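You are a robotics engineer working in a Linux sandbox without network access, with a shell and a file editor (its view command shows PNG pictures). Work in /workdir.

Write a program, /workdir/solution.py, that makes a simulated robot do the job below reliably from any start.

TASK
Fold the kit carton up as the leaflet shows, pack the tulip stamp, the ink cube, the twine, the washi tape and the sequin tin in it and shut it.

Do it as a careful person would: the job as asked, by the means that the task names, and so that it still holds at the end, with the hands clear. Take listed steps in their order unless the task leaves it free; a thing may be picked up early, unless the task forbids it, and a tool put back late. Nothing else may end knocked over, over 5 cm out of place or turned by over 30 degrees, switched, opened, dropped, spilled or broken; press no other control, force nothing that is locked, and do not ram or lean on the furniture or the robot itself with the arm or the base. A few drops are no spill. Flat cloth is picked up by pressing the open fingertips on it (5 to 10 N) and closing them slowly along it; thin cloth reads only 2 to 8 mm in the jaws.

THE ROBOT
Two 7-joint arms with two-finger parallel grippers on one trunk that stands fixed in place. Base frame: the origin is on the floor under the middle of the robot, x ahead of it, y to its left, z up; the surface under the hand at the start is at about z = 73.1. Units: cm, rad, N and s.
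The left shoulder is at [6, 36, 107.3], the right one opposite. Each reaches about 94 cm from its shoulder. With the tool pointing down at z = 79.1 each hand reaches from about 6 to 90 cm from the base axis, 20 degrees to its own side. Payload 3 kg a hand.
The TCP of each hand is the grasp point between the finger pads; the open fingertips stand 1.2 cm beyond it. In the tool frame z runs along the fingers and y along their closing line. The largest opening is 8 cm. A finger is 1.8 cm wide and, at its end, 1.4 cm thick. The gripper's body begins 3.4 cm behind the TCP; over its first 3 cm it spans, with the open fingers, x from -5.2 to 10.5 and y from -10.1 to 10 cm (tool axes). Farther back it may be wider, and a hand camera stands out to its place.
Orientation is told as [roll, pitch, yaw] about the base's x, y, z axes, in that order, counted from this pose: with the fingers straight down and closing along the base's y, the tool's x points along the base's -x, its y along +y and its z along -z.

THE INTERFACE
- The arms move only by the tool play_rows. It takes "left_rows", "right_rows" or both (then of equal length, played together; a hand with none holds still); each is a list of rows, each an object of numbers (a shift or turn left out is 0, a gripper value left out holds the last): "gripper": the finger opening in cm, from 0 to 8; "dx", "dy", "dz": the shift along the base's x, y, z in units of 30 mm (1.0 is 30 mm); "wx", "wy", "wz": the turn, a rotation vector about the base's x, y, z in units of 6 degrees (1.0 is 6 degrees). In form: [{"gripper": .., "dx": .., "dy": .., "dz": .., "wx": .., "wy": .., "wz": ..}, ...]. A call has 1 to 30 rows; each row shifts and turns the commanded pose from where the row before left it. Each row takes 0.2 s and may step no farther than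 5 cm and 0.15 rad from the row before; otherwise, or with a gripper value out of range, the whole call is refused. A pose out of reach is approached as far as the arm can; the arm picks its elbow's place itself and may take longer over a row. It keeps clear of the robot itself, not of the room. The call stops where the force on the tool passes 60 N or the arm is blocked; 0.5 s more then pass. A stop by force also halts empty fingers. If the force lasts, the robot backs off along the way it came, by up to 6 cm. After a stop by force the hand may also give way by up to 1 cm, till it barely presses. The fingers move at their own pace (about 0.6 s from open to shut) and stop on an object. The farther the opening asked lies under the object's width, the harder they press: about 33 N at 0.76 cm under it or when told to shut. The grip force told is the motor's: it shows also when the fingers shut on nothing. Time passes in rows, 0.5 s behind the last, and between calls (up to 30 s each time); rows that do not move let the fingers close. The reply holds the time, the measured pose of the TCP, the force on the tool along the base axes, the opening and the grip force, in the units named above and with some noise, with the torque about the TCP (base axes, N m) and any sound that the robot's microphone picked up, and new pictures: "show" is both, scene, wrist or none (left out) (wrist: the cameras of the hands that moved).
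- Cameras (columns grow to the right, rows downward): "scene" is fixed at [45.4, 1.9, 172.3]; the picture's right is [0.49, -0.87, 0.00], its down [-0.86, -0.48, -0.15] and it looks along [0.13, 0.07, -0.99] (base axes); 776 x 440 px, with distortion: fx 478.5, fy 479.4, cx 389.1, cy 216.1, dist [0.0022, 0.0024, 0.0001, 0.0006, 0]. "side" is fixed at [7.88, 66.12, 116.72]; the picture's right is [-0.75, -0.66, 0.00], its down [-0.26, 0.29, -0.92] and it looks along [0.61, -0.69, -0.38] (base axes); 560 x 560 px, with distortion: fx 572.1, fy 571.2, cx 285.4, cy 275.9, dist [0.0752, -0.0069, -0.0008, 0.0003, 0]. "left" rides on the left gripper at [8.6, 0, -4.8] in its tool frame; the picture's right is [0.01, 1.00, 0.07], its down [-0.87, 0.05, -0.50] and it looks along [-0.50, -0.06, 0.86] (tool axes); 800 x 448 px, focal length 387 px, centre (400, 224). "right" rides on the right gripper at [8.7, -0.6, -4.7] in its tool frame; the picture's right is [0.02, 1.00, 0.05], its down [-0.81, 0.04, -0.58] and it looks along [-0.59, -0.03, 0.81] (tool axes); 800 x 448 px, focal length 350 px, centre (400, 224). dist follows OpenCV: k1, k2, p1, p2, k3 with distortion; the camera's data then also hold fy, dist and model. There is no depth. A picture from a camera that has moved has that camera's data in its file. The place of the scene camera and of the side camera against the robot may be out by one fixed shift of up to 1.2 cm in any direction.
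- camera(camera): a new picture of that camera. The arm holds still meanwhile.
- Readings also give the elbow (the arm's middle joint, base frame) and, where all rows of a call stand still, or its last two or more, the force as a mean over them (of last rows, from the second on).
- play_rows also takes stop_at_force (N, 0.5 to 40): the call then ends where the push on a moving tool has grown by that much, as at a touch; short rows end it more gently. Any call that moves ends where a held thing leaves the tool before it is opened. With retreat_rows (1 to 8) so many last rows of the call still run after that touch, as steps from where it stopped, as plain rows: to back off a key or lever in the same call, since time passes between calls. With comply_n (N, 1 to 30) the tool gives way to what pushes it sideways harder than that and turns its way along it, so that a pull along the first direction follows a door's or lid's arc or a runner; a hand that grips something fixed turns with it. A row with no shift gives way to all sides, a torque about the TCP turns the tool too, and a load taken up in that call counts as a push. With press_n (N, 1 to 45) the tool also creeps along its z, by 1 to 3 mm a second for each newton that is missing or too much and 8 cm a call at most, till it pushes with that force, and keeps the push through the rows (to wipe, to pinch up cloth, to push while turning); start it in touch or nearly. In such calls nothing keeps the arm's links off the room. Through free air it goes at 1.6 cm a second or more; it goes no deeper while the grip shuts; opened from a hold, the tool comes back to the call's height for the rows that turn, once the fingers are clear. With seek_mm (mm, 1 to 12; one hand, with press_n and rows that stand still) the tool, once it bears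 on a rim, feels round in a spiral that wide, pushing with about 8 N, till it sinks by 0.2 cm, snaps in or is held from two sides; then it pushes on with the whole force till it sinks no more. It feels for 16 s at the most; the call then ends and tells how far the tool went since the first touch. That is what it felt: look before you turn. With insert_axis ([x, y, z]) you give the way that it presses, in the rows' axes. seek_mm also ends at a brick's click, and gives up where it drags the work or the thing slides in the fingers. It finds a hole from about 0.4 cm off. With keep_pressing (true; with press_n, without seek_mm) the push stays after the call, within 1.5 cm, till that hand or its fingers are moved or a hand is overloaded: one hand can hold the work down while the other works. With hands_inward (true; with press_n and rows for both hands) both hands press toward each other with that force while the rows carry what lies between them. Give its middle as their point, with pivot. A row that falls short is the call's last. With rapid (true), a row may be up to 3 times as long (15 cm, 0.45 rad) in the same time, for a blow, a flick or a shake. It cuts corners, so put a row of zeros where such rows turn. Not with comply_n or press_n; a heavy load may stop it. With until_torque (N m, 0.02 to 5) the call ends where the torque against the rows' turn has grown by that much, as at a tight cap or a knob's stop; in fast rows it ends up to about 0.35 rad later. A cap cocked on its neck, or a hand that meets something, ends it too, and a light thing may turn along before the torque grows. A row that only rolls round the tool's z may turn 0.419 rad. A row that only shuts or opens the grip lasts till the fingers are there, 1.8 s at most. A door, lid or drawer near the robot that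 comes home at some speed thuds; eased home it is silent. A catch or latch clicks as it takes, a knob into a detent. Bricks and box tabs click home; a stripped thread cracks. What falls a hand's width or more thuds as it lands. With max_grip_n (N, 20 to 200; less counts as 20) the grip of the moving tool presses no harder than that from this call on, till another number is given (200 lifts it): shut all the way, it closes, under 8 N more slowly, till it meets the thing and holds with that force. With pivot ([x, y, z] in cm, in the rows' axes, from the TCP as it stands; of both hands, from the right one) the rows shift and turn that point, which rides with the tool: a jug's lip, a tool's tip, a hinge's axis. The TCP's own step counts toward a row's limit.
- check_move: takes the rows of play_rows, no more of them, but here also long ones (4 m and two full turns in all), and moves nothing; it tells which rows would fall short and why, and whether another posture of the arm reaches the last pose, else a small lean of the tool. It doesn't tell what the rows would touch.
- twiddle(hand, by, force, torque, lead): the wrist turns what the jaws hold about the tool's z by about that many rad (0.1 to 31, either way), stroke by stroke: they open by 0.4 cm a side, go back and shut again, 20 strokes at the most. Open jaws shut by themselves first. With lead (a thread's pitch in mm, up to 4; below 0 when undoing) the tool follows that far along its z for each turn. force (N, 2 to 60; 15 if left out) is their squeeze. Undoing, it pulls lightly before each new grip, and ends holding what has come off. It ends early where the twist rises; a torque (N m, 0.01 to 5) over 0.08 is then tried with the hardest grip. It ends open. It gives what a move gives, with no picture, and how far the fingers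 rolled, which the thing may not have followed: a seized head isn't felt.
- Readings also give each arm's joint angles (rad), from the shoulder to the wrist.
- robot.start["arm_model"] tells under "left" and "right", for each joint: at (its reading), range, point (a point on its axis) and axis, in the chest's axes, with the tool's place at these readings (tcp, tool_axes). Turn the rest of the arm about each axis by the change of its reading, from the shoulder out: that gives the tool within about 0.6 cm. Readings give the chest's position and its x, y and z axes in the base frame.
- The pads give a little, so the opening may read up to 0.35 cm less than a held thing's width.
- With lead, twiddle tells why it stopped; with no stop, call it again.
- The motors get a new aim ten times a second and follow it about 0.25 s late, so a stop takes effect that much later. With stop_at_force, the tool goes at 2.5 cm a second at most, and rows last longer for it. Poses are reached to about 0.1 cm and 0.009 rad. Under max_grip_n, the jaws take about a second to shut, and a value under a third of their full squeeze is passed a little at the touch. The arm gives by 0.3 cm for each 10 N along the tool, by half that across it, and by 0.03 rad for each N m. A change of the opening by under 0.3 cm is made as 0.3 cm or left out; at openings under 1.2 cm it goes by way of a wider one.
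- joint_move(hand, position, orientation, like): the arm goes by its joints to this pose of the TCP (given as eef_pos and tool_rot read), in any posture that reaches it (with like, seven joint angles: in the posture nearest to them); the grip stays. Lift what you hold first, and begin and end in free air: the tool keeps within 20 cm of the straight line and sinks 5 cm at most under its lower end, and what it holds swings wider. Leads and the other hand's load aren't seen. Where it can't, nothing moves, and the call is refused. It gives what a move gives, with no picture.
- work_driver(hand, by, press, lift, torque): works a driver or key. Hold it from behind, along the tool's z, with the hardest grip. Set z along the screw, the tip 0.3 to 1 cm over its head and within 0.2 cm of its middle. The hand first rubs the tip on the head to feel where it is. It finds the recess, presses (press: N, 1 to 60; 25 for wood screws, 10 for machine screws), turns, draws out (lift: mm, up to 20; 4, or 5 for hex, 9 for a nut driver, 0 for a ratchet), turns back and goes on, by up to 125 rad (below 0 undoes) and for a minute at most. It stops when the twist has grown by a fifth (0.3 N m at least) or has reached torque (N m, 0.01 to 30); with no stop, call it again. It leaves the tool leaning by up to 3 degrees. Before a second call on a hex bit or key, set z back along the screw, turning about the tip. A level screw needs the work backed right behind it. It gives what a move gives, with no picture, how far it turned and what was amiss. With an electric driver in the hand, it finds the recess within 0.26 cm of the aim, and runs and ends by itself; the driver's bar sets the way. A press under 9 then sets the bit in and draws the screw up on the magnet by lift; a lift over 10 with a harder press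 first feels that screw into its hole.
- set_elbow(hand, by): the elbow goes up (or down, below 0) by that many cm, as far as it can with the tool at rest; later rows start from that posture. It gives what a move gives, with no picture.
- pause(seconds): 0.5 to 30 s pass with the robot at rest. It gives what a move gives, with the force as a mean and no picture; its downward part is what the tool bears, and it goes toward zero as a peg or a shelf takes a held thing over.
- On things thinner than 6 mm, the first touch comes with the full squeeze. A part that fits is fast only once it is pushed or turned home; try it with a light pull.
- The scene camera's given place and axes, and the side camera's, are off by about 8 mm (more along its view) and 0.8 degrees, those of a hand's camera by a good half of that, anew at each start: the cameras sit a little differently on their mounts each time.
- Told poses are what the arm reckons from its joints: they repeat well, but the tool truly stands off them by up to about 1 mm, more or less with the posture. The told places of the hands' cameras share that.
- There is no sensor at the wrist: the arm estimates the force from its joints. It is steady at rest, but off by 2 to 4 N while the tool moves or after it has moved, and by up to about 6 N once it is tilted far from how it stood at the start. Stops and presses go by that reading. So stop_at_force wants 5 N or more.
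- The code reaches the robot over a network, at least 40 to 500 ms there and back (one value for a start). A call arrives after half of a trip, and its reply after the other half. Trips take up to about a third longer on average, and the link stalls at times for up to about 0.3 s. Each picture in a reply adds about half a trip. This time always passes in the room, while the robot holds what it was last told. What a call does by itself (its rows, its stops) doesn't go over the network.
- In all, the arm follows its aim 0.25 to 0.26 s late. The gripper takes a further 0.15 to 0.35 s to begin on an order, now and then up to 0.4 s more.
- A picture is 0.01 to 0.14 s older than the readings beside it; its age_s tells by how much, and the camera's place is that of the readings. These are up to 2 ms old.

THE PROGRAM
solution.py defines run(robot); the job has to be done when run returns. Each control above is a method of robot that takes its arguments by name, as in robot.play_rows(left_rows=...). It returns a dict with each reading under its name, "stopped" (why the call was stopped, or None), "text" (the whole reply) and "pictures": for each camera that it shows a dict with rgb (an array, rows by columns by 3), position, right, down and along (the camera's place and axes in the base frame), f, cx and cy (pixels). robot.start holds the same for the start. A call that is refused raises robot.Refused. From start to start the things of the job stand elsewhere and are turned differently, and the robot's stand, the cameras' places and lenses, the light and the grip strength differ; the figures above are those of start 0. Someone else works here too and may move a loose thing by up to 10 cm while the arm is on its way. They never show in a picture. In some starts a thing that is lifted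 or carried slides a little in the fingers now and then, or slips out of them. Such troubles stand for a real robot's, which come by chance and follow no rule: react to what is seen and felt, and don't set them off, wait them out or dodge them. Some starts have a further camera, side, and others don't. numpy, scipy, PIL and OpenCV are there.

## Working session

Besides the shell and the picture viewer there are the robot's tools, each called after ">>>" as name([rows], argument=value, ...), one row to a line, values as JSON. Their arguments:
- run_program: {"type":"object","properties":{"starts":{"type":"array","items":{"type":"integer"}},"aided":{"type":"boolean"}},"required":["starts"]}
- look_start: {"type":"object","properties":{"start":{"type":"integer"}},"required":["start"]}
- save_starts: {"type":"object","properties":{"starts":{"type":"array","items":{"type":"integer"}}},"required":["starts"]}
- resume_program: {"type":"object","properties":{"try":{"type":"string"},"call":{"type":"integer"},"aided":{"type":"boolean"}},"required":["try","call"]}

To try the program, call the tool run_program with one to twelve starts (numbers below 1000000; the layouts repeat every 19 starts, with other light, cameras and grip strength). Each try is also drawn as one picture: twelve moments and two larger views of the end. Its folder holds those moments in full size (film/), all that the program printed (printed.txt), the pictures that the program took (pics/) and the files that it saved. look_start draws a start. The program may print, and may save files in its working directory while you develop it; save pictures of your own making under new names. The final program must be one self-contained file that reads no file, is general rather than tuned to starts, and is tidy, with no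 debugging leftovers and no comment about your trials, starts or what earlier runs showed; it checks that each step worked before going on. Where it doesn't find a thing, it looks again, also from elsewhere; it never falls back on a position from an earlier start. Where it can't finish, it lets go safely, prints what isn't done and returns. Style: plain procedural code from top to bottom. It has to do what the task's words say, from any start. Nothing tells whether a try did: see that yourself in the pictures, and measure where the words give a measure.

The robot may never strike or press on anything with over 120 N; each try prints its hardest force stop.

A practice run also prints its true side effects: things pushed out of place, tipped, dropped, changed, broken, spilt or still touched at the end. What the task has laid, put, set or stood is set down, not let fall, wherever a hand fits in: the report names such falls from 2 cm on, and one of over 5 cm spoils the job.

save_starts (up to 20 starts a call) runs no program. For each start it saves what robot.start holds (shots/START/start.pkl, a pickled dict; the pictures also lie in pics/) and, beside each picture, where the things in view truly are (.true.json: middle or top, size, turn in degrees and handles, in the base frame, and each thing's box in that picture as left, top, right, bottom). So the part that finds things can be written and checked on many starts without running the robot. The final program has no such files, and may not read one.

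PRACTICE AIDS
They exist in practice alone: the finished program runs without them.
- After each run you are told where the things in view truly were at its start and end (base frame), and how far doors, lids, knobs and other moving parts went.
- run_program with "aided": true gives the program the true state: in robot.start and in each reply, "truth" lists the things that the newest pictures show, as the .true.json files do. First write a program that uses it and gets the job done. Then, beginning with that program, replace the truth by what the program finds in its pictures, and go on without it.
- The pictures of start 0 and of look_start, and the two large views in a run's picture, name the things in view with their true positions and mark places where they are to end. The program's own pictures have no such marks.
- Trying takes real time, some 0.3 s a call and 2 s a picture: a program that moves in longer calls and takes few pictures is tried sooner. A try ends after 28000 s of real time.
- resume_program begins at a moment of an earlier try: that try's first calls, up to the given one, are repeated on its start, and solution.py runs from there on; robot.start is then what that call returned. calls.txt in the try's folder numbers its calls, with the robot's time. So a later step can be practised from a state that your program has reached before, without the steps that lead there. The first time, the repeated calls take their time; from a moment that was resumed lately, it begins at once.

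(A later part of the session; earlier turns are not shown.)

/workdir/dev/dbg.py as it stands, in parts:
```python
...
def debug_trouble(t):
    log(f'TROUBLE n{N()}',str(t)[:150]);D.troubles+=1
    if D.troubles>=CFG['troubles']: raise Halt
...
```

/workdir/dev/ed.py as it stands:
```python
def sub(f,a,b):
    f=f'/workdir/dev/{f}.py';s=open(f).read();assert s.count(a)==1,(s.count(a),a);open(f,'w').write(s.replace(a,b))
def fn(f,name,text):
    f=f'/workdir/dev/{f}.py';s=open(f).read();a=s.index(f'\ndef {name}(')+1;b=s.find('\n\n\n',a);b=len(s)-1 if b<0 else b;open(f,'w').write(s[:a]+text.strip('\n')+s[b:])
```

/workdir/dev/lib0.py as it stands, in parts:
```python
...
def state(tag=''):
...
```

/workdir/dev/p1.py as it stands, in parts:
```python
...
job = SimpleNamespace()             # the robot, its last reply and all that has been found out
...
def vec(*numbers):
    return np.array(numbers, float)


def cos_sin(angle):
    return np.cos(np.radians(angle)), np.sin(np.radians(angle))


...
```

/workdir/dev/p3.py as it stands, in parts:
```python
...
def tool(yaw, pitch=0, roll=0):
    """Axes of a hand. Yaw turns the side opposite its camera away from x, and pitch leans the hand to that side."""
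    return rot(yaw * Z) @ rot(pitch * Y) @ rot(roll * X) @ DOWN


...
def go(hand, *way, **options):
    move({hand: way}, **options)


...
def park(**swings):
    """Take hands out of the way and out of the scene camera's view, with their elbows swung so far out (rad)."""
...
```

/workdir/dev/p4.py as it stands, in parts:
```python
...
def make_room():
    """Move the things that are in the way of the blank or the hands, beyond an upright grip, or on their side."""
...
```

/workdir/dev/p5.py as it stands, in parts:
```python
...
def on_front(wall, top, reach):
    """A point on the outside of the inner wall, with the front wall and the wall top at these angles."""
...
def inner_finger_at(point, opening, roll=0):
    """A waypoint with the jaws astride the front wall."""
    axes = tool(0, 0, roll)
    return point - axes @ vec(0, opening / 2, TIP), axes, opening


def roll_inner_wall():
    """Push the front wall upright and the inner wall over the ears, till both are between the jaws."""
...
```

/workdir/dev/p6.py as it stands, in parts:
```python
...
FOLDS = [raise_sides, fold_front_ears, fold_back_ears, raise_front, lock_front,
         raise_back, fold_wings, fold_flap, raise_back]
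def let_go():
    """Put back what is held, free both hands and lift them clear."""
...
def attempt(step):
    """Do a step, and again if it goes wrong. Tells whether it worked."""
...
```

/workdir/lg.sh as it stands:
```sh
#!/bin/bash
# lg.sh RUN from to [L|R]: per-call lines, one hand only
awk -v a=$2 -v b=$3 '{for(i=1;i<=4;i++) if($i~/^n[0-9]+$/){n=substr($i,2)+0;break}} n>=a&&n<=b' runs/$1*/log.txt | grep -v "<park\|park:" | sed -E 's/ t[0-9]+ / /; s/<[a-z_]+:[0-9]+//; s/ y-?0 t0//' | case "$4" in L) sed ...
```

```bash
cd /workdir && cat dev/p4.py && cat b.sh x.sh final.sh dev/x1.py
```

```text
# ---------------------------------------------------------------- handling the things

def grip_place(at, axes):
    """Where the TCP goes so that the fingertips hold a thing at this point, clear of the table."""
    return np.insert(at, 2, job.state['z'] + .8 + .15 * abs(axes[2, 0]), -1) - axes[:, 2] * (.6, .6, TIP)


def clearance(points, height):
    """How far each row of points stays from the carton's edges that stand higher than this."""
    rims = carton_rims(job.state)[0]
    return cKDTree(np.vstack([rims[rims[:, 2] > job.state['z'] + height, :2], (999, 999)])).query(points)[0].min(1)


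def grip_faults(hand, thing, places, axes, width, spare=0):
    """A measure of how much reach and room a hand lacks to grip a thing at each of these places."""
    others = vec(*[other.at for other in job.things.values() if other is not thing])
    fingers = places[:, None, :2] + np.outer((-1, -.7, .7, 1), (width / 2 + 2) * axes[:2, 1])
    gap = np.minimum(np.linalg.norm(fingers[:, :, None] - others, axis=-1).min((1, 2)) - 2, clearance(fingers, 2))
    room = np.minimum(room_for(places, axes), clearance(bulges(places, axes), 6) - 2) - 2 * spare
    return vec(5 * (overreach(hand, places, axes) + spare), -room, (2 - room) / 6, 1.8 - gap + spare / 2).clip(0).sum(0)


def plan_grip(name):
    """The easiest grip on a thing: hand, axes and width. The hand leans only to reach farther."""
    thing, grips = job.things[name], []
    for hand in HANDS:
        distance = np.linalg.norm(thing.at - job.shoulders[hand][:2])
        for turn in range(-420, 421, 15):
            twist = wrist_twist(hand, thing.at, thing.yaw + turn)
            skew = abs(wrap(turn, 90)) * (len(thing.size) - 1)
            if skew > 30 or not -195 < twist < 90:
                continue
            width = thing.size[0 if abs(wrap(turn, 180)) > 45 else -1]
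            for pitch in (0, -10, -18, 20, 33):
                axes = tool(thing.yaw + turn, pitch)
                faults = grip_faults(hand, thing, grip_place(thing.at[None], axes), axes, width)[0]
                cost = abs(twist) / 10 + distance / 2 + skew ** 3 / 225 + abs(pitch) + 20 * bool(pitch) - 12 * width
                grips.append((cost + 60 * faults, hand, axes, width))
    return min(grips, key=lambda grip: grip[0])[1:]


def leans(axes):
    return axes[2, 2] > -.999


def pick_up(name):
    """Look at a thing from close by and take it. Gives the hand and its axes."""
    park()
    for _ in range(5):
        hand, axes, width = plan_grip(name)
        at = job.things[name].at
        park(**{other: 0 for other in HANDS if other != hand})
        travel(hand, grip_place(at, axes) - 12 * axes[:, 2], axes, 8)
        found = spot_things(snap(hand), at - 14, at + 14)
        debug_found(name, hand, axes, found)  #D
        if name not in found or found[name].score < .55:
            look_for([name])
            continue
        job.things[name] = found[name]
        if np.linalg.norm(job.things[name].at - at) < 2.5 and plan_grip(name)[0] == hand:
            break
    else:
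        raise Trouble(f'the {name} was not seen clearly')
    hand, axes, width = plan_grip(name)
    place = in_reach(hand, grip_place(job.things[name].at, axes), axes)
    travel(hand, place + 4 * Z, axes, width + 2.4, 12)
    go(hand, local(place, axes, width + 2.4), step=.4, stop_at_force=12)
    if not job.reply['stopped']:
        nudge(hand, opening=0, hold=5, max_grip_n=25)
    if not EMPTY < job.reply[hand + '_finger_gap'] < width + 1.5:
        raise Trouble(f'the {name} was not gripped')
    job.held = SimpleNamespace(name=name, origin=(hand, place, axes))
    return hand, axes


def release(hand):
    """Let go of a thing, and feel just above it that it doesn't cling to a pad."""
    place, axes, _ = local(*job.aim[hand])
    opening = job.reply[hand + '_finger_gap'] + 1
    for _ in range(8):
        go(hand, (place + .1 * Z, axes, opening), hold=3)
        go(hand, (place + 1.8 * Z, axes, opening))
        nudge(hand, opening=0, hold=4)
        if job.reply[hand + '_finger_gap'] < EMPTY:
            break
        go(hand, (place + .8 * Z, axes, 0), step=.15, stop_at_force=7)
        if job.reply['stopped']:    # it rests, but stands on its side
            break
        go(hand, (place + .1 * Z, axes, 0), (place - .3 * Z, axes, opening), step=.3, hold=3)
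        dwell()
    nudge(hand, opening=opening, hold=3, max_grip_n=200)


def set_down(hand, place, axes):
    """Carry the held thing to this pose of the TCP (base frame) and let go if it rests there. Tells whether it did."""
    travel(hand, place + 6.2 * Z, axes, 0, CARRY)
    go(hand, local(place + .8 * Z, axes, 0), step=.5, hold=2, stop_at_force=12)
    if job.reply['stopped']:
        raise Trouble(f'the {job.held.name} did not get down to its place')
    go(hand, local(place - .9 * Z, axes, 0), step=.15, stop_at_force=7)
    rests = bool(job.reply['stopped'])
    if rests:
        thing = job.things[job.held.name]
        thing.at = job.falls[job.held.name] = (place + .6 * axes[:, 2])[:2]
        if not thing.stands:
            del job.falls[job.held.name]
        job.held = None
        release(hand)
    lift(hand, CARRY)
    return rests


def put_aside(hand, axes, taken):
    """Set the held thing down on the nearest bare spot that isn't taken and where it can be gripped upright."""
    thing = job.things[job.held.name]
    if thing.stands and job.reply[hand + '_finger_gap'] > THING_HEIGHT + .6:
        axes = axes @ rot((-42 if axes[2, 0] > .1 else 42) * Y)     # leaning so far, it settles on its face
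    while job.held:
        points = PLAN[(cv2.erode(np.uint8(job.bare), disc(3.5 / COARSE), borderValue=0) > 0) & (job.room > 4) & ~taken]
        for other in job.things.values():
            points = points[(np.linalg.norm(points - other.at, axis=1) > 6) | (other is thing)]
        if not len(points):
            raise Trouble('there is no room on the table')
        spots = []
        for yaw in np.arange(-180, 61, 30) * HANDS[hand]:
            turn = yaw - heading(hand, axes)
            turned = rot(turn * Z) @ axes
            places = grip_place(points[:30000], turned)
            faults = sum(grip_faults(hand, thing, places, held, thing.size[-1], 1) for held in (turned, tool(yaw)))
            costs = np.linalg.norm(places[:, :2] - thing.at, axis=1) + abs(yaw) / 20 + 60 * faults
            spots.append((costs.min(), places[costs.argmin()], turned, turn))
        _, place, axes, turn = min(spots, key=lambda spot: spot[0])
        thing.yaw = wrap(thing.yaw + turn)
        if not set_down(hand, place, axes):
            job.bare &= np.linalg.norm(PLAN - place[:2], axis=-1) > 15


def unpacked():
    """The things that have not been set in their slots, or have left them."""
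    origin, axes = frame()
    return [name for name, slot in SLOTS.items()
            if name not in job.packed or np.linalg.norm((job.things[name].at - origin[:2]) @ axes[:2, :2] - slot) > 1.3]


def pack():
    """Set the things in their slots, carrying them round the raised lid."""
    for _ in range(12):
        keep_track()
        if not unpacked():
            break
        name = unpacked()[0]
        hand, axes = pick_up(name)
        if leans(axes) or job.things[name].stands:
            put_aside(hand, axes, cv2.dilate(footprint(job.state), disc(13 / COARSE)) > 0)   # for a better grip
            continue
        origin, turn = frame()
        x, y, _ = local(*job.aim[hand])[0]
        if y > 0 and max(x, y) > 9:
            for via in (vec(20, y, CARRY), vec(20, 0, CARRY)):
                travel(hand, origin + turn @ via, turn @ tool(0), 0, CARRY)
        axes = tool(-90 * HANDS[hand] if abs(SLOTS[name][1]) > 2 else 0)
        if set_down(hand, grip_place((origin + turn @ vec(*SLOTS[name], 0))[:2], DOWN) + (CARD + .05) * Z, turn @ axes):
            job.packed.append(name)
    picture = view('right', frame()[0], frame()[1] @ tool(0, 30), 34)
    found = spot_things(picture, frame()[0][:2] - 10, frame()[0][:2] + 10)
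    debug_found('all', 'right', DOWN, found)  #D
    job.things.update(found)
    if len(found) < len(THINGS):
        look_for(THINGS.keys() - found.keys())
    if unpacked():
        raise Trouble('not in the carton: ' + ', '.join(unpacked()))


# ---------------------------------------------------------------- laying the blank out

def work_pose():
    """Where the blank is folded: across the robot along the table's front edge, the flap near its left end."""
    x, y = np.maximum(job.table.corner + job.table.axes @ (13, 36.5), (52, -7))
    room = room_for(vec([x, y - 22, 0]), tool(0))[0]
    return {**job.state, 'x': x, 'y': y + np.clip(1 - room, 0, 1.2), 'yaw': job.table.yaw / 2}


def blank_path():
    """Poses that take the blank to its place. In a half turn the lid goes round by the front."""
    goal = work_pose()
    turn = wrap(goal['yaw'] - job.state['yaw'] + 90) - 90
    path = []
    for f in np.linspace(0, 1, 21):
        yaw = job.state['yaw'] + f * turn
        at = middle(job.state) + min(1, f * max(1, abs(turn) / 50)) * (middle(goal) - middle(job.state))
        x, y, _ = at - rot(yaw * Z) @ (7.3 * Y)
        path.append({**job.state, 'x': x, 'y': y, 'yaw': yaw})
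    return path


def make_room():
    """Move the things that are in the way of the blank or the hands, beyond an upright grip, or on their side."""
    for _ in range(12):
        keep_track()
        path = blank_path()
        origin, axes = frame(path[-1])
        taken = (abs((PLAN - origin[:2]) @ axes[:2, :2] - (0, 4)) < (20.5, 35)).all(-1)
        taken |= cv2.dilate(np.max([footprint(state) for state in path], 0), disc(4.5 / COARSE)) > 0
        names = [name for name in THINGS if sample(np.uint8(taken), cells(job.things[name].at[None]))[0]]
        names = names or [name for name in THINGS if leans(plan_grip(name)[1]) or job.things[name].stands]
        if not names:
            return
        hand, axes = pick_up(max(names, key=lambda name: job.things[name].at[1]))
        put_aside(hand, axes, cv2.dilate(np.uint8(taken), disc(1.5 / COARSE)) > 0)
    raise Trouble('the things are still in the way')


def nest(hand, side, end, path):
    """How shut fingertips sit in a nook of the blank's outline, and for how many poses of the path they can follow.

    The nooks are beside the inner wall (end -1) and between ear and wing (end 1).
    """
    if end < 0:
        points, normals = vec((7.85, -15.5), (10, -14.2)), vec((1, 0), (0, -1))
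        stances = [(yaw, 0) for yaw in range(0, 360, 15)] + [(270, -15), (90 - 90 * side, -15)]
    else:
        points, normals = vec((10.3, 16), (10, 14.2)), vec((.82, -.57), (0, 1))
        stances = [(yaw, 0) for yaw in range(0, 360, 90)]
    points, normals, nests = points * (side, 1), normals * (side, 1), []
    for yaw, pitch in stances:
        axes = tool(yaw, pitch)
        tips = vec(*[axes @ vec(i * .9, j * 1.4, TIP) for i in (1, -1) for j in (1, -1)])
        offsets = (points * normals).sum(1) - (tips[:, :2] @ normals.T).min(0) + .15
        place = vec(*np.linalg.solve(normals, offsets), .16 - tips[:, 2].min())
        track = [(origin + turned @ place, turned @ axes) for origin, turned in map(frame, path)]
        room, short, turn, twist = vec(*[(room_for(at[None], held)[0], overreach(hand, at, held), heading(hand, held),
                                          wrist_twist(hand, at, heading(hand, held))) for at, held in track]).T
        fine = (room > .5) & (short < 0) & (abs(turn - turn[0]) < 270) & (abs(twist + 50) < 170)
        count = np.argmin(np.append(fine, False))
        cost = (abs(twist + 50) + 60 * (3 - room).clip(0))[:count + 1].max()
        cost += 40 * (bool(yaw % 90 or pitch) + (end > 0) * abs(axes[1, 1]))
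        nests.append(SimpleNamespace(place=place, axes=axes, out=vec(*np.linalg.solve(normals, (.5, .5)), 0),
                                     count=count, cost=cost, aside=vec(*[at[1] for at, _ in track])))
    return min(nests, key=lambda found: (-found.count, found.cost))


def plan_stroke(path):
    """The two nests on opposite sides that take the blank farthest along the path, and the poses it gets through."""
    for pairs, least in ((((1, -1), (-1, 1)), 5), (((1, 1),), 12)):
        strokes = []
        for side in (1, -1):
            for ends in pairs:
                nests = {'left': nest('left', side, ends[0], path), 'right': nest('right', -side, ends[1], path)}
                apart = nests['left'].aside - nests['right'].aside
                count = min(*[n.count for n in nests.values()], np.argmin(np.append(apart > least, False)))
                strokes.append((count, 3 * apart[:count + 1].min() - sum(n.cost for n in nests.values()), nests))
        count, _, nests = max(strokes, key=lambda stroke: stroke[:2])
        if count > 1:
            return nests, path[:count]
    raise Trouble('the hands cannot get at the blank')


def lay_out():
    """Slide the blank to its place, caged between the fingertips of both hands."""
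    def at_nests(*offsets):
        return {hand: [(n.place + out * n.out + up * Z, n.axes, 0) for out, up in offsets] for hand, n in nests.items()}

    for _ in range(7):
        make_room()
        path = blank_path()
        if abs(path[-1]['yaw'] - path[0]['yaw']) < 4 and np.linalg.norm(frame(path[-1])[0] - frame()[0]) < 1.3:
            return
        nests, path = plan_stroke(path)
        park()
        for hand, n in nests.items():
            come(hand, n.place + n.out + 14 * Z, n.axes, 0)
        look('left')
        if np.linalg.norm(frame()[0] - frame(path[0])[0]) < 1:
            move(at_nests((1, 1)))
            move(at_nests((1, 0), (0, 0)), step=.3)
            move({hand: [local(origin + axes @ n.place, axes @ n.axes, 0) for origin, axes in map(frame, path)]
                  for hand, n in nests.items()}, step=.8)
            job.state = path[-1]
            move(at_nests((1, 0), (1, 1), (1, 14)))
            look('left')
    raise Trouble('the blank would not slide to its place')
#!/bin/bash
# dev build: b.sh "stop='x',troubles=1" [job file to resume]
cd /workdir; cat dev/p[1-6].py dev/dbg.py > solution.py; echo "CFG.update($1)" >> solution.py
[ -n "$2" ] && echo "CFG['resume']='$(cat $2)'" >> solution.py
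python3 -m py_compile solution.py
#!/bin/bash
# x.sh experiment.py jobfile : runs x() with the job's saved state
./b.sh "" $2; cat $1 >> solution.py; cat >> solution.py <<'F'
_ds=debug_steps
def debug_steps(steps):
    _ds(steps);job.aim={h:(*measured(h),job.reply[h+'_finger_gap'] if job.reply[h+'_grasp_force']<5 else 0) for h in HANDS};x();raise Halt
F
python3 -m py_compile solution.py
#!/bin/bash
cat dev/p[1-6].py | grep -v '#D$' > solution.py && python3 -m py_compile solution.py
def x(): lock_front()
def lock_front():
    p,a,o=job.aim['left'];job.aim['left']=(p-Z,a,8)
    origin,turn=frame();p,a,o=inner_finger_at(vec(0,-7.87,1.2),1.6);job.aim['right']=(origin+turn@p,turn@a,o)
    nudge('right',hold=2)
    for depth,rise in ((.8, 1), (.9, 0), (.9, 1.3)):
        if not job.clicks:
            seat_tabs(depth,rise)
    free_tray()
```

```bash
cd /workdir/dev && python3 - <<'E'
from ed import *
fn('p5','roll_inner_wall','''def roll_inner_wall():
    """Push the front wall upright and the inner wall over the ears, till both are between the jaws."""
    def pushing(first, last, count):
        return [inner_finger_at(on_front(wall, max(top, bent - 10), 4) - 1.4 * Y, 6)
                for wall, top in np.linspace(first, last, count)]

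    def propping(opening, roll):
        return inner_finger_at(vec(0, -8.9, 4.2) + opening * vec(0, *cos_sin(roll)), opening, roll)

    bent = job.state['top'] + job.state['inner']
    if bent < 88:
        go('right', (vec(0, -21, 13), tool(0), 6))
        go('right', *pushing((42, 18), (90, 45), 14), *pushing((91, 50), (91, 93), 10),
           *pushing((91, 90), (91, 62), 6), *pushing((91, 62), (91, 90), 6), step=.7)
        go('right', *[inner_finger_at(on_front(91, *bend), 6) for bend in np.linspace((93, 2.7), (125, 3.4), 8)])
        go('right', *[inner_finger_at(on_front(90, 125, 3.4), opening) for opening in np.linspace(6, 4, 6)])
    else:
        go('right', inner_finger_at(vec(0, -5, 11), 8))
        go('right', inner_finger_at(vec(0, -5, 3), 8), propping(8, 0),
           *[propping(*pose) for pose in (*np.linspace((8, 25), (4.4, 25), 8), *np.linspace((4.4, 25), (4, 0), 6))],
           inner_finger_at(on_front(90, 125, 3.4), 4), step=.6)
    job.state.update(top=45, inner=62)
    points = [on_front(90, *bend) for bend in np.linspace((125, 3.4), (155, 3.85), 14)]
    go('right', *[inner_finger_at(point, point[1] + 9.13) for point in points], hold=2)
''')
fn('p6','attempt','''def attempt(step):
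    """Do a step, and again if it goes wrong, unless it keeps going wrong in the same way. Tells whether it worked."""
    troubles = []
    while len(troubles) < 12 and max(map(troubles.count, troubles), default=0) < 5:
        try:
            park()
            if step in FOLDS:
                make_room()
            step()
            return True
        except (Trouble, job.robot.Refused) as trouble:
            troubles.append(str(trouble)[:30])
            print(f'{step.__name__}: {trouble}')
            debug_trouble(trouble)  #D
        try:
            let_go()
        except (Trouble, job.robot.Refused) as trouble:
            print(f'letting go: {trouble}')
    return False
''')
E
cd .. && ./b.sh "stop='raise_back',troubles=3" runs/082_start317/job06_265.b64 && ls runs/082_start317/*.b64
```

```text
runs/082_start317/job00_3.b64
runs/082_start317/job01_41.b64
runs/082_start317/job02_97.b64
runs/082_start317/job03_169.b64
runs/082_start317/job04_200.b64
runs/082_start317/job05_231.b64
runs/082_start317/job06_265.b64
runs/082_start317/job07_298.b64
```

>>> resume_program(try="081_start317", call=263, aided=true)

```text
start 317: the program ran to its end; ended at 805 s after 36 calls; force stops 0; side effects: none; picture: runs/086_start317/film.png
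truly, at the start (base frame, cm): kit carton middle [57.2, -1.3, 73.4], turned -9.0 degrees; tulip stamp middle [81.4, 0.3, 74.3], turned 153.0 degrees; kit carton inside top [57.3, -1.1, 73.6], turned -9.0 degrees; ink cube middle [78.8, 13.1, 74.2], turned -39.0 degrees; twine middle [71.6, -18.4, 74.3], turned -81.0 degrees; washi tape middle [80.9, -32.5, 74.1], turned 16.0 degrees; sequin tin middle [77.4, -5.0, 74.2], turned -159.0 degrees; kit carton lid middle [60.6, 20.4, 73.4], turned to 0.0 degrees (shut 90.0, open 0.0); kit carton left lid wing middle [51.0, 22.2, 73.4], turned to 0.0 degrees (shut 90.0, open 0.0); kit carton lid flap middle [62.1, 30.5, 73.4], turned to 0.0 degrees (shut 90.0, open 0.0); kit carton right lid wing middle [70.2, 19.3, 73.4], turned to 0.0 degrees (shut 90.0, open 0.0); kit carton back wall middle [58.9, 9.8, 73.4], turned to -0.0 degrees (shut 90.0, open 0.0); kit carton left back ear middle [48.4, 11.4, 73.4], turned to 0.0 degrees (shut 90.0, open 0.0); model window wall middle [62.9, -45.0, 79.6], turned -15.0 degrees; kit carton right back ear middle [69.5, 8.2, 73.4], turned to 0.0 degrees (shut 90.0, open 0.0); model tulip middle [51.6, -47.4, 76.9], turned -105.0 degrees
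truly, at the end (base frame, cm): kit carton middle [56.2, -5.9, 73.4], turned -2.0 degrees; tulip stamp middle [80.5, 21.3, 74.3], turned 169.0 degrees; kit carton inside top [56.2, -5.7, 73.6], turned -2.0 degrees; ink cube middle [78.8, 13.1, 74.2], turned -39.0 degrees; twine middle [76.9, -18.6, 74.3], turned -96.0 degrees; washi tape middle [80.9, -32.5, 74.1], turned 16.0 degrees; sequin tin middle [76.9, -4.7, 74.2], turned -175.0 degrees; model tulip middle [51.6, -47.4, 76.9], turned -105.0 degrees; model desk top middle [47.0, -62.8, 73.8], turned -100.0 degrees; model drawer unit middle [54.3, -63.5, 76.1], turned -35.0 degrees; model window wall middle [62.9, -45.0, 79.6], turned -15.0 degrees; model clock wall middle [64.8, -51.0, 79.6], turned -15.0 degrees; wall rack middle [59.9, -46.7, 74.6], turned -105.0 degrees; model book chest middle [45.5, -76.7, 74.8], turned -100.0 degrees; model drawer unit middle [70.0, -63.3, 76.1], turned -98.0 degrees; kit carton lid flap middle [57.3, 26.3, 73.4], turned to 0.1 degrees (shut 90.0, open 0.0)
truly, parts that move: kit carton lid turns from 90 (shut) to 0 (open) degrees: 0 at the start, 0 to 1.3 on the way, 0 at the end; kit carton left lid wing turns from 90 (shut) to 0 (open) degrees: 0 at the start, 0 to 0.1 on the way, 0.1 at the end; kit carton lid flap turns from 90 (shut) to 0 (open) degrees: 0 at the start, 0 to 0.1 on the way, 0.1 at the end; kit carton right lid wing turns from 90 (shut) to 0 (open) degrees: 0 at the start, 0 to 0.1 on the way, 0.1 at the end; kit carton back wall turns from 90 (shut) to 0 (open) degrees: -0 at the start, -1.1 to -0 on the way, -0 at the end; kit carton left back ear turns from 90 (shut) to 0 (open) degrees: 0 at the start, 0 to 90.6 on the way, 90.5 at the end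; kit carton right back ear turns from 90 (shut) to 0 (open) degrees: 0 at the start, 0 to 91.2 on the way, 91.1 at the end; kit carton left side turns from 90 (shut) to 0 (open) degrees: 81.5 at the start, 81.5 to 89.2 on the way, 89.2 at the end
```

```bash
cd /workdir && ./lg.sh 086 260 340 R | cut -c1-220
```

```text
look n267 keep_track seen194 err[-0.12,0.11] y-0.2 ns=82 fs=82 nfe=89 ffe=93 nbe=90 fbe=93 fro=54 top=17 inn=7
STEP 6 lock_front n267 at 56.19,-5.59,357.77,73.29
  n268 travel:563 R[-14.19,-46.84,32.71] F[0,1,2] g7.96 C[0.1,-0.1,0.1] ns=82 fs=82 nbe=91 fbe=91
  n269 travel:563 R[0.17,-17.76,16.02] F[-0,-1,0] g5.97 C[0.1,-0.1,0.1] fro=52 top=9 inn=20
look n271 lock_front seen182 err[-0.12,0.04] y0.2 !top=19/9
  n272 hold_down:996 R[0.06,-17.69,16.02] F[0,0,0] g5.97 C[0.1,-0.0,0.1]
  n273 hold_down:997 R[-0.00,-17.68,16.08] F[0,0,1] g5.97 C[0.1,-0.0,0.1]
look n275 lock_front seen176 err[-0.21,0.04] y0.2
  n276 roll_inner_wall:1190 R[0.15,-20.79,13.04] F[-0,1,-1] g5.97 C[0.2,-0.0,0.1]
  n277 roll_inner_wall:1191 R[0.13,-10.49,10.25] F[1,-1,1] g5.93 C[0.2,-0.0,0.1] nfe=92 ffe=92 fro=91 top=13 inn=26 tab[-5.21,9.90]
  n278 roll_inner_wall:1191 R[0.15,-8.20,6.95] F[-3,-3,8] g5.93 C[0.2,-0.0,0.1] nfe=104 ffe=106 top=44 inn=46 tab[-2.85,5.54]
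  n279 roll_inner_wall:1193 R[0.17,-8.30,6.38] F[-16,-18,44] g5.73 C[0.2,-0.0,0.1] nfe=102 ffe=104 top=34 inn=66 tab[-3.08,4.66]
  n280 roll_inner_wall:1194 R[0.20,-7.46,6.03] F[-11,-19,33] g4.13 C[0.2,-0.0,0.1] nfe=100 ffe=101 inn=75 tab[-3.35,3.95]
  n281 roll_inner_wall:1202 R[0.32,-7.44,3.38] F[0,-0,-0] g2.69 C[0.3,0.1,0.1] nfe=91 ffe=91 top=46 inn=106 tab[-5.78,1.16] STOP:row 16 (right hand): the held thing left the tool; the comman
  n282 roll_inner_wall:1202 R[0.01,-7.60,3.13] F[3,3,2] g3.0 C[0.3,0.1,0.1] fro=89 top=44 inn=109 tab[-5.91,1.17]
  n283 seat_tabs:1215 R[-0.15,-7.44,3.42] F[1,3,1] g3.63 C[0.3,0.1,0.1] top=42 tab[-5.68,1.34]
  n284 seat_tabs:1216 R[-0.10,-8.21,2.84] F[-2,5,7] g1.09 C[0.3,0.1,0.1] top=52 inn=123 tab[-7.73,0.50]
  n285 seat_tabs:1217 R[-0.10,-8.31,2.76] F[-3,3,8] g0.9 C[0.3,0.1,0.2] top=58 inn=121 tab[-8.05,0.43]
  n286 seat_tabs:1221 R[-0.11,-8.39,2.68] F[-0,5,3] g1.33 C[0.3,0.1,0.1] tab[-7.98,0.44]
  n287 seat_tabs:1223 R[-0.01,-8.26,2.03] F[-7,4,28] g1.29 C[0.3,-0.0,0.2] top=81 inn=98 tab[-7.96,0.19]heard: click, click
  n288 seat_tabs:1224 R[-0.11,-8.65,2.51] F[-0,3,-1] g1.64 C[0.3,-0.0,0.4] y-0 t1 tab[-8.06,0.18]
  n289 free_tray:1275 R[-0.09,-8.70,2.48] F[-1,0,-0] g5.03 C[0.3,-0.0,0.1] tab[-7.95,0.20]
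  n290 free_tray:1276 R[-0.13,-8.42,1.95] F[-12,-8,26] g5.03 C[0.3,-0.0,0.1] top=88 inn=92 tab[-8.06,0.11]
  n291 dwell:464 R[-0.10,-8.42,1.95] F[-11,-8,26] g5.03 C[0.4,-0.0,0.1]
  n292 lift:535 R[-0.16,-8.33,16.12] F[-1,-0,-1] g5.03 C[0.4,-0.0,0.1]
  n293 lift:535 R[-0.07,-8.34,16.05] F[-1,0,-0] g5.03 C[0.1,-0.2,0.1] tab[-7.95,0.13]
look n295 require seen106 err[0.06,0.06] y0.3 ns=90 fs=90 fro=90 top=82 inn=98
  n296 lift:535 R[-0.26,-8.16,16.05] F[-1,-0,-0] g5.03 C[-0.1,-0.1,0.1] ns=89 fs=89
  n298 lift:535 R[-0.28,-8.14,22.08] F[1,0,-1] g5.03 C[-0.1,-0.1,0.1]
look n301 keep_track seen176 err[0.15,-0.00] y0.3
STEP 7 raise_back n301 at 56.35,-5.91,358.32,73.29
```

>>> resume_program(try="081_start317", call=304, aided=true)

```text
start 317: the program ran to its end; ended at 974 s after 65 calls; force stops 3, the hardest at 68 N; side effects: kit box inner is still touched; kit box back is still touched; kit box lid is still touched; picture: runs/087_start317/film.png
truly, at the start (base frame, cm): kit carton middle [57.2, -1.3, 73.4], turned -9.0 degrees; tulip stamp middle [81.4, 0.3, 74.3], turned 153.0 degrees; kit carton inside top [57.3, -1.1, 73.6], turned -9.0 degrees; ink cube middle [78.8, 13.1, 74.2], turned -39.0 degrees; twine middle [71.6, -18.4, 74.3], turned -81.0 degrees; washi tape middle [80.9, -32.5, 74.1], turned 16.0 degrees; sequin tin middle [77.4, -5.0, 74.2], turned -159.0 degrees; kit carton lid middle [60.6, 20.4, 73.4], turned to 0.0 degrees (shut 90.0, open 0.0); kit carton left lid wing middle [51.0, 22.2, 73.4], turned to 0.0 degrees (shut 90.0, open 0.0); kit carton lid flap middle [62.1, 30.5, 73.4], turned to 0.0 degrees (shut 90.0, open 0.0); kit carton right lid wing middle [70.2, 19.3, 73.4], turned to 0.0 degrees (shut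 90.0, open 0.0); kit carton back wall middle [58.9, 9.8, 73.4], turned to -0.0 degrees (shut 90.0, open 0.0); kit carton left back ear middle [48.4, 11.4, 73.4], turned to 0.0 degrees (shut 90.0, open 0.0); model window wall middle [62.9, -45.0, 79.6], turned -15.0 degrees; kit carton right back ear middle [69.5, 8.2, 73.4], turned to 0.0 degrees (shut 90.0, open 0.0); model tulip middle [51.6, -47.4, 76.9], turned -105.0 degrees
truly, at the end (base frame, cm): kit carton middle [56.9, -4.5, 73.4], turned -2.0 degrees; tulip stamp middle [80.5, 21.3, 74.3], turned 169.0 degrees; kit carton inside top [57.0, -4.3, 73.6], turned -2.0 degrees; ink cube middle [78.8, 13.1, 74.2], turned -39.0 degrees; twine middle [76.9, -18.6, 74.3], turned -96.0 degrees; washi tape middle [80.9, -32.5, 74.1], turned 16.0 degrees; sequin tin middle [76.9, -4.7, 74.2], turned -175.0 degrees; kit carton inner wall middle [56.7, -14.2, 78.4], turned to 109.3 degrees (shut 90.0, open 0.0); kit carton lid middle [57.5, 17.4, 73.4], turned to 0.2 degrees (shut 90.0, open 0.0); kit carton wall top middle [56.6, -16.6, 77.7], turned to 10.6 degrees (shut 90.0, open 0.0); kit carton front wall middle [56.7, -14.8, 75.4], turned to 50.4 degrees (shut 90.0, open 0.0); kit carton left front ear middle [51.6, -12.3, 75.9], turned to 96.8 degrees (shut 90.0, open 0.0); kit carton right front ear middle [61.9, -12.6, 75.9], turned to 96.5 degrees (shut 90.0, open 0.0); kit carton back wall middle [57.3, 6.7, 73.4], turned to -0.3 degrees (shut 90.0, open 0.0); kit carton left lid wing middle [47.9, 18.0, 73.4], turned to 0.2 degrees (shut 90.0, open 0.0); kit carton right lid wing middle [67.2, 17.5, 73.4], turned to 0.2 degrees (shut 90.0, open 0.0)
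truly, parts that move: kit carton lid turns from 90 (shut) to 0 (open) degrees: 0 at the start, 0 to 0.3 on the way, 0.2 at the end; kit carton left lid wing turns from 90 (shut) to 0 (open) degrees: 0 at the start, 0 to 0.2 on the way, 0.2 at the end; kit carton lid flap turns from 90 (shut) to 0 (open) degrees: 0 at the start, 0 to 0.4 on the way, 0.4 at the end; kit carton right lid wing turns from 90 (shut) to 0 (open) degrees: 0 at the start, 0 to 0.2 on the way, 0.2 at the end; kit carton back wall turns from 90 (shut) to 0 (open) degrees: -0 at the start, -0.4 to -0 on the way, -0.3 at the end; kit carton left back ear turns from 90 (shut) to 0 (open) degrees: 0 at the start, 0 to 90.4 on the way, 90.3 at the end; kit carton right back ear turns from 90 (shut) to 0 (open) degrees: 0 at the start, 0 to 91 on the way, 90.9 at the end; kit carton right side turns from 90 (shut) to 0 (open) degrees: 89.2 at the start, 89.2 to 91.3 on the way, 91.3 at the end
lock_front: stopped in row 6 (right hand): the force on the tool passed its limit at 67 N (the readings are from after the stop); the commanded pose is now the measured one
lock_front: stopped in row 6 (right hand): the force on the tool passed its limit at 67 N (the readings are from after the stop); the commanded pose is now the measured one
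lock_front: stopped in row 7 (right hand): the force on the tool passed its limit at 68 N (the readings are from after the stop); the commanded pose is now the measured one
```

```bash
cd /workdir && ./lg.sh 087 260 340 R | cut -c1-220
```

```text
look n267 keep_track seen262 err[0.12,-0.00] y-0.1 ns=84 fs=91 nfe=89 ffe=93 nbe=90 fbe=93 fro=50 top=29 inn=16
STEP 6 lock_front n267 at 56.52,-5.90,357.90,73.29
  n268 travel:563 R[-14.85,-46.65,32.70] F[0,1,-0] g8.0 C[-0.1,0.0,0.1] ns=89 fs=89 nbe=90 fbe=91
  n269 travel:563 R[-0.10,-17.96,16.02] F[1,1,-0] g6.01 C[-0.1,0.0,0.1] fro=53 top=3 inn=78
look n271 lock_front seen159 err[0.02,0.06] y-0.2 !top=46/3 !inn=31/78
  n272 hold_down:996 R[0.04,-18.02,16.03] F[0,1,-1] g6.01 C[-0.0,-0.1,0.1]
  n273 hold_down:997 R[-0.02,-18.02,16.10] F[1,1,-1] g6.01 C[-0.0,-0.2,0.1]
look n275 lock_front seen152 err[0.05,0.17] y-0.3 !top=46/3 !inn=34/78
  n276 roll_inner_wall:1190 R[-0.17,-20.93,13.10] F[0,-0,0] g6.01 C[-0.0,-0.2,0.1]
  n277 roll_inner_wall:1191 R[-0.20,-8.37,7.64] F[-0,0,0] g6.01 C[-0.0,-0.2,0.1] nfe=90 ffe=92 tab[-8.56,8.49]
  n278 roll_inner_wall:1191 R[-0.25,-8.31,6.75] F[-2,0,2] g6.01 C[-0.0,-0.2,0.1] fro=46 top=5 inn=94 tab[-8.40,7.28]
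  n279 roll_inner_wall:1193 R[-0.21,-8.39,5.53] F[-10,-11,23] g6.16 C[-0.0,-0.2,0.2] nfe=87 ffe=87 fro=38 top=12 inn=114 tab[-8.22,5.27]
  n280 roll_inner_wall:1194 R[-0.16,-8.08,6.17] F[-16,-28,38] g4.37 C[-0.0,-0.2,0.1] nfe=162 ffe=162 fro=52 top=16 inn=108 tab[-6.94,5.21]
  n281 roll_inner_wall:1202 R[0.06,-8.16,6.08] F[-1,0,2] g5.03 C[0.1,0.2,0.1] nfe=102 ffe=103 fro=44 top=10 tab[-7.82,5.79] STOP:row 6 (right hand): the force on the tool passed its limit at
TROUBLE n281 stopped in row 6 (right hand): the force on the tool passed its limit at 67 N (the readings are from after the stop); the commanded pose is now the me
  n282 dwell:464 R[0.05,-8.14,6.16] F[1,-1,2] g4.17 C[0.1,0.2,0.1] nfe=94 ffe=95 fro=49 top=11 inn=111
  n283 let_go:1464 R[-0.00,-8.16,6.11] F[-0,0,1] g7.96 C[0.1,0.2,0.1] ffe=93 fro=41 top=3 inn=84
  n284 lift:535 R[-0.00,-8.15,6.11] F[-1,-0,1] g7.96 C[0.1,0.2,0.1] ns=91 fs=91
  n285 lift:535 R[0.02,-8.19,17.95] F[0,0,-1] g7.96 C[0.1,0.2,0.1] inn=78
  n286 lift:535 R[0.03,-8.20,17.95] F[1,-0,-1] g7.96 C[0.1,0.2,0.1]
  n288 lift:535 R[-0.00,-8.19,21.98] F[-0,0,0] g7.96 C[0.1,0.2,0.1]
look n292 keep_track seen213 err[0.14,0.03] y0.2 fro=35 top=46 inn=62
STEP 6 lock_front n292 at 56.74,-5.57,358.17,73.29
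  n293 travel:563 R[-15.28,-46.93,32.69] F[-1,1,-1] g7.96 C[-0.1,-0.0,0.1]
  n294 travel:563 R[-0.03,-17.95,16.09] F[-0,0,-1] g5.97 C[-0.1,-0.0,0.1]
look n296 lock_front seen190 err[0.10,-0.01] y0.2 !top=33/3 !inn=52/78
  n297 hold_down:996 R[-0.01,-17.91,16.11] F[-1,0,-0] g5.97 C[-0.1,0.0,0.1]
  n298 hold_down:997 R[-0.07,-17.90,16.14] F[-1,0,-0] g5.97 C[-0.1,0.0,0.1]
look n300 lock_front seen179 err[0.10,-0.04] y0.1 !top=33/3 !inn=53/78
  n301 roll_inner_wall:1190 R[-0.02,-20.94,13.08] F[-1,1,0] g5.97 C[-0.1,0.0,0.1]
  n302 roll_inner_wall:1191 R[0.11,-8.45,7.90] F[-0,0,-1] g5.97 C[-0.1,0.0,0.1] fro=53 tab[-8.57,8.50]
  n303 roll_inner_wall:1191 R[0.05,-8.32,6.76] F[-1,0,2] g5.97 C[-0.1,0.0,0.1] fro=49 inn=88 tab[-8.41,7.75]
  n304 roll_inner_wall:1193 R[0.08,-8.40,5.58] F[-8,-12,22] g6.12 C[-0.1,0.0,0.1] ffe=88 fro=40 top=12 inn=113 tab[-7.97,5.30]
  n305 roll_inner_wall:1194 R[0.11,-8.13,6.18] F[-16,-27,38] g4.41 C[-0.1,0.0,0.1] nfe=152 ffe=152 fro=53 top=17 inn=105 tab[-6.81,5.24]
  n306 roll_inner_wall:1202 R[0.29,-8.16,6.04] F[-1,-0,1] g5.11 C[-0.0,0.8,0.1] nfe=102 ffe=102 fro=42 top=7 inn=102 tab[-8.34,6.55] STOP:row 6 (right hand): the force on the tool passed its
TROUBLE n306 stopped in row 6 (right hand): the force on the tool passed its limit at 67 N (the readings are from after the stop); the commanded pose is now the me
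  n307 dwell:464 R[0.23,-8.20,6.11] F[0,-1,2] g4.13 C[0.1,0.8,0.1] nfe=94 ffe=93 fro=47 top=10 inn=106
  n308 let_go:1464 R[0.22,-8.20,6.14] F[-1,-0,-1] g7.96 C[0.1,0.8,0.1] fro=42 top=3 inn=78
  n309 lift:535 R[0.16,-8.20,6.11] F[-1,0,-1] g7.96 C[0.1,0.8,0.1]
  n310 lift:535 R[0.12,-8.22,18.07] F[-0,1,-0] g7.96 C[0.1,0.8,0.1]
  n311 lift:535 R[0.13,-8.20,18.05] F[-0,0,-0] g7.96 C[0.1,0.8,0.1]
  n313 lift:535 R[0.17,-8.19,22.05] F[0,0,-1] g7.96 C[0.1,0.8,0.1]
look n316 keep_track seen216 err[0.10,0.00] y0.5
STEP 6 lock_front n316 at 56.90,-4.80,358.51,73.29
  n317 travel:563 R[-15.81,-47.69,32.80] F[-0,0,-0] g7.96 C[-0.1,-0.0,0.1] y-1 t0
  n318 travel:563 R[-0.09,-17.96,16.12] F[0,-0,-0] g5.97 C[-0.1,-0.0,0.1] y-1 t0
look n320 lock_front seen186 err[0.07,-0.00] y0.5 !top=34/3 !inn=53/78
  n321 hold_down:996 R[-0.08,-17.95,16.13] F[-0,-0,-0] g5.97 C[-0.1,0.0,0.1] y-1 t0
  n322 hold_down:997 R[-0.16,-17.99,16.22] F[0,-0,-0] g5.97 C[-0.1,0.0,0.1] y-1 t0
look n324 lock_front seen177 err[0.04,-0.07] y0.5 !top=32/3 !inn=53/78
  n325 roll_inner_wall:1190 R[-0.05,-20.93,13.10] F[-2,-1,-1] g5.97 C[-0.0,-0.0,0.1]
  n326 roll_inner_wall:1191 R[-0.18,-8.49,7.95] F[0,-1,-1] g5.97 C[-0.0,-0.0,0.1] fro=53 tab[-8.57,8.50]
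  n327 roll_inner_wall:1191 R[-0.16,-8.33,6.83] F[-1,-1,1] g5.97 C[-0.0,-0.0,0.1] fro=48 inn=89 tab[-8.46,7.69]
  n328 roll_inner_wall:1193 R[-0.16,-8.42,5.61] F[-7,-12,21] g6.12 C[-0.0,-0.0,0.1] ffe=88 fro=39 top=12 inn=113 tab[-8.06,5.29]
  n329 roll_inner_wall:1194 R[-0.13,-8.10,6.20] F[-14,-27,37] g4.41 C[-0.0,0.1,0.1] nfe=156 ffe=155 fro=53 top=17 inn=106 tab[-6.85,5.24]
  n330 roll_inner_wall:1202 R[0.07,-8.25,6.20] F[-1,-2,2] g3.78 C[0.1,0.4,0.1] nfe=100 ffe=100 fro=51 top=10 inn=110 tab[-7.08,5.44] STOP:row 7 (right hand): the force on the tool passed its
TROUBLE n330 stopped in row 7 (right hand): the force on the tool passed its limit at 68 N (the readings are from after the stop); the commanded pose is now the me
```

```bash
cd /workdir && cat dev/p1.py | sed -n 1,110p
```

```text
"""Fold the kit carton, pack the five craft things in it and shut it.

Lengths are in cm and angles in degrees. Unless said otherwise, places are in the carton's frame:
the origin is on the table under the middle of the carton's floor, y points to the lid and z up.
"""
import re
from types import SimpleNamespace

import cv2
import numpy as np
from scipy.spatial import ConvexHull, cKDTree
from scipy.spatial.transform import Rotation

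X, Y, Z = np.eye(3)
HANDS = {'left': 1, 'right': -1}    # and the side of the robot that each is on
ENDS = {-1: 'near', 1: 'far'}       # the carton's sides along its x, as the robot sees them
DOWN = np.diag([-1., 1., -1.])      # the tool's axes with the fingers straight down
TIP = 1.18                          # from the TCP to the end of the fingers
CARD = .3                           # thickness of the card
WALL, LID, FLAP = 5.1, 16.28, 4.19  # lengths of the panels
FINE, COARSE = .15, .5              # pitches of the views from above
CARRY = 8.6                         # height of the TCP at which a thing clears the carton's walls
EMPTY = 1.2                         # jaws that shut farther than this hold none of the things
THING_HEIGHT = 1.95
THINGS = {'washi tape': ((4.4,), 1), 'ink cube': ((3.55, 3.55), 90), 'tulip stamp': ((3.6, 4.4), 180),
          'twine': ((3.8,), 1), 'sequin tin': ((4.5,), 1)}      # usual size of the top, and its symmetry
SLOTS = {'ink cube': (.2, .35), 'tulip stamp': (-4.4, .35), 'twine': (4.6, .35),
         'washi tape': (0, -4.45), 'sequin tin': (0, 5.25)}     # a cross, clear of the lid's wings and flap

job = SimpleNamespace()             # the robot, its last reply and all that has been found out


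class Trouble(Exception):
    """A step did not work."""


# ---------------------------------------------------------------- geometry

def vec(*numbers):
    return np.array(numbers, float)


def cos_sin(angle):
    return np.cos(np.radians(angle)), np.sin(np.radians(angle))


def rot(turn):
    """The matrix of a rotation vector."""
    return cv2.Rodrigues(np.radians(turn))[0]


def wrap(angle, period=360):
    return (angle + period / 2) % period - period / 2


def grid(low, high, pitch):
    """Points of a plane, rows along x and columns along y."""
    return np.stack(np.meshgrid(*map(np.arange, low, high, (pitch, pitch)), indexing='ij'), -1)


def disc(radius):
    return cv2.getStructuringElement(cv2.MORPH_ELLIPSE, (2 * round(radius) + 1,) * 2)


def die_cut():
    """The flat blank: for each panel its parent, a point of its crease, the way it points and its outline."""
    def whole(half):
        return half + [(-x, y) for x, y in half[::-1]]
    panels = {
        'floor': (None, (0, 0), Y, whole([(8.17, -8.68), (8.17, 8.68)])),
        'front': ('floor', (0, -8.68), -Y, whole([(8.34, -8.68), (8.34, -13.78)])),
        'top': ('front', (0, -13.78), -Y, whole([(7.9, -13.78), (7.9, -14.44)])),
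        'inner': ('top', (0, -14.44), -Y, whole([(7.9, -14.44), (7.6, -19.3)])),
        'back': ('floor', (0, 8.68), Y, whole([(8.17, 8.68), (8.17, 13.78)])),
        'lid': ('back', (0, 13.78), Y, whole([(7.75, 13.78), (7.75, 30.06)])),
        'flap': ('lid', (0, 30.06), Y, whole([(7.1, 30.06), (5.95, 34.25)]))}
    side = [(8.17, -8.32), (13.27, -8.32), (13.27, 8.32), (8.17, 8.32)]
    ear = [(8.49, 8.32), (13.1, 8.32), (13.1, 12.3), (12.1, 14.2), (8.49, 14.2)]
    wing = [(7.75, 14.25), (9.2, 14.9), (10.3, 16), (11.2, 17.4), (11.9, 19.2), (11.9, 27.7), (7.75, 29.3)]
    tab = [(2.85, -19.3), (2.85, -19.6), (6.15, -19.6), (6.15, -19.3)]
    for name, s in (('near', -1), ('far', 1)):
        panels[name + ' side'] = ('floor', (s * 8.17, 0), s * X, vec(*side) * (s, 1))
        panels[name + ' front ear'] = (name + ' side', (0, -8.32), -Y, vec(*ear) * (s, -1))
        panels[name + ' back ear'] = (name + ' side', (0, 8.32), Y, vec(*ear) * (s, 1))
        panels[name + ' wing'] = ('lid', (s * 7.72, 0), s * X, vec(*wing) * (s, 1))
        panels[name + ' tab'] = ('inner', (0, -19.3), -Y, vec(*tab) * (s, 1))
    return panels


def rim(outline):
    """Points along an outline: on the card's lower face, on its upper face, and a little farther along."""
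    corners = vec(*outline)
    here, ahead = [], []
    for a, b in zip(corners, np.roll(corners, -1, 0)):
        points = np.linspace(a, b, int(np.linalg.norm(b - a) / .5) + 2)[:-1]
        here.append(points)
        ahead.append(points + .1 * (b - a) / np.linalg.norm(b - a))
    return np.stack([np.insert(np.vstack(p), 2, z, 1) for p, z in ((here, 0), (here, CARD), (ahead, 0))])


PLAN = grid((10, -75), (110, 75), COARSE)      # the cells of all maps, in the base frame
PANELS = die_cut()
RIMS = {name: rim(panel[3]) for name, panel in PANELS.items()}
CUTS = np.cumsum([points.shape[1] for points in RIMS.values()])[:-1]


def frame(state=None):
    """Origin and axes of the carton's frame in the base frame."""
    state = state or job.state
    return vec(state['x'], state['y'], state['z']), rot(state['yaw'] * Z)
```

```bash
cd /workdir/dev && python3 - <<'E'
from ed import *
sub('p5','''on_front(wall, max(top, bent - 10), 4)''','''on_front(wall, min(top + max(0, bent - 30), 93), 4)''')
sub('p5','if bent < 88:','if bent < 62:')
sub('p5','''           *[propping(*pose) for pose in (*np.linspace((8, 25), (4.4, 25), 8), *np.linspace((4.4, 25), (4, 0), 6))],''','''           *[propping(*pose) for pose in (*np.linspace((8, 38), (4.8, 38), 8), *np.linspace((4.8, 38), (4, 0), 8))],''')
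sub('p5','vec(0, -8.9, 4.2) + opening','vec(0, -8.9, 4.4) + opening')
sub('p5','propping(8, 0),','propping(8, 0), propping(8, 19),')
E
cd .. && ./b.sh "stop='raise_back',troubles=2" runs/082_start317/job06_265.b64
```

```text
(no output)
```

>>> resume_program(try="081_start317", call=304, aided=true)

```text
start 317: the program ran to its end; ended at 903 s after 37 calls; force stops 0; side effects: none; picture: runs/088_start317/film.png
truly, at the start (base frame, cm): kit carton middle [57.2, -1.3, 73.4], turned -9.0 degrees; tulip stamp middle [81.4, 0.3, 74.3], turned 153.0 degrees; kit carton inside top [57.3, -1.1, 73.6], turned -9.0 degrees; ink cube middle [78.8, 13.1, 74.2], turned -39.0 degrees; twine middle [71.6, -18.4, 74.3], turned -81.0 degrees; washi tape middle [80.9, -32.5, 74.1], turned 16.0 degrees; sequin tin middle [77.4, -5.0, 74.2], turned -159.0 degrees; kit carton lid middle [60.6, 20.4, 73.4], turned to 0.0 degrees (shut 90.0, open 0.0); kit carton left lid wing middle [51.0, 22.2, 73.4], turned to 0.0 degrees (shut 90.0, open 0.0); kit carton lid flap middle [62.1, 30.5, 73.4], turned to 0.0 degrees (shut 90.0, open 0.0); kit carton right lid wing middle [70.2, 19.3, 73.4], turned to 0.0 degrees (shut 90.0, open 0.0); kit carton back wall middle [58.9, 9.8, 73.4], turned to -0.0 degrees (shut 90.0, open 0.0); kit carton left back ear middle [48.4, 11.4, 73.4], turned to 0.0 degrees (shut 90.0, open 0.0); model window wall middle [62.9, -45.0, 79.6], turned -15.0 degrees; kit carton right back ear middle [69.5, 8.2, 73.4], turned to 0.0 degrees (shut 90.0, open 0.0); model tulip middle [51.6, -47.4, 76.9], turned -105.0 degrees
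truly, at the end (base frame, cm): kit carton middle [56.5, -6.0, 73.4], turned -2.0 degrees; tulip stamp middle [80.5, 21.3, 74.3], turned 169.0 degrees; kit carton inside top [56.5, -5.8, 73.6], turned -2.0 degrees; ink cube middle [78.8, 13.1, 74.2], turned -39.0 degrees; twine middle [76.9, -18.6, 74.3], turned -96.0 degrees; washi tape middle [80.9, -32.5, 74.1], turned 16.0 degrees; sequin tin middle [76.9, -4.7, 74.2], turned -175.0 degrees; model tulip middle [51.6, -47.4, 76.9], turned -105.0 degrees; model desk top middle [47.0, -62.8, 73.8], turned -100.0 degrees; model drawer unit middle [54.3, -63.5, 76.1], turned -35.0 degrees; model window wall middle [62.9, -45.0, 79.6], turned -15.0 degrees; model clock wall middle [64.8, -51.0, 79.6], turned -15.0 degrees; wall rack middle [59.9, -46.7, 74.6], turned -105.0 degrees; model book chest middle [45.5, -76.7, 74.8], turned -100.0 degrees; model drawer unit middle [70.0, -63.3, 76.1], turned -98.0 degrees
truly, parts that move: kit carton lid turns from 90 (shut) to 0 (open) degrees: 0 at the start, 0 to 2.1 on the way, 0 at the end; kit carton left lid wing turns from 90 (shut) to 0 (open) degrees: 0 at the start, 0 to 0.2 on the way, 0.2 at the end; kit carton lid flap turns from 90 (shut) to 0 (open) degrees: 0 at the start, 0 to 0.4 on the way, 0.4 at the end; kit carton right lid wing turns from 90 (shut) to 0 (open) degrees: 0 at the start, 0 to 0.2 on the way, 0.2 at the end; kit carton back wall turns from 90 (shut) to 0 (open) degrees: -0 at the start, -2.6 to 0.4 on the way, -0 at the end; kit carton left back ear turns from 90 (shut) to 0 (open) degrees: 0 at the start, 0 to 90.4 on the way, 90.4 at the end; kit carton right back ear turns from 90 (shut) to 0 (open) degrees: 0 at the start, 0 to 91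 on the way, 91 at the end; kit carton right side turns from 90 (shut) to 0 (open) degrees: 89.2 at the start, 89.2 to 90.6 on the way, 90.6 at the end
```

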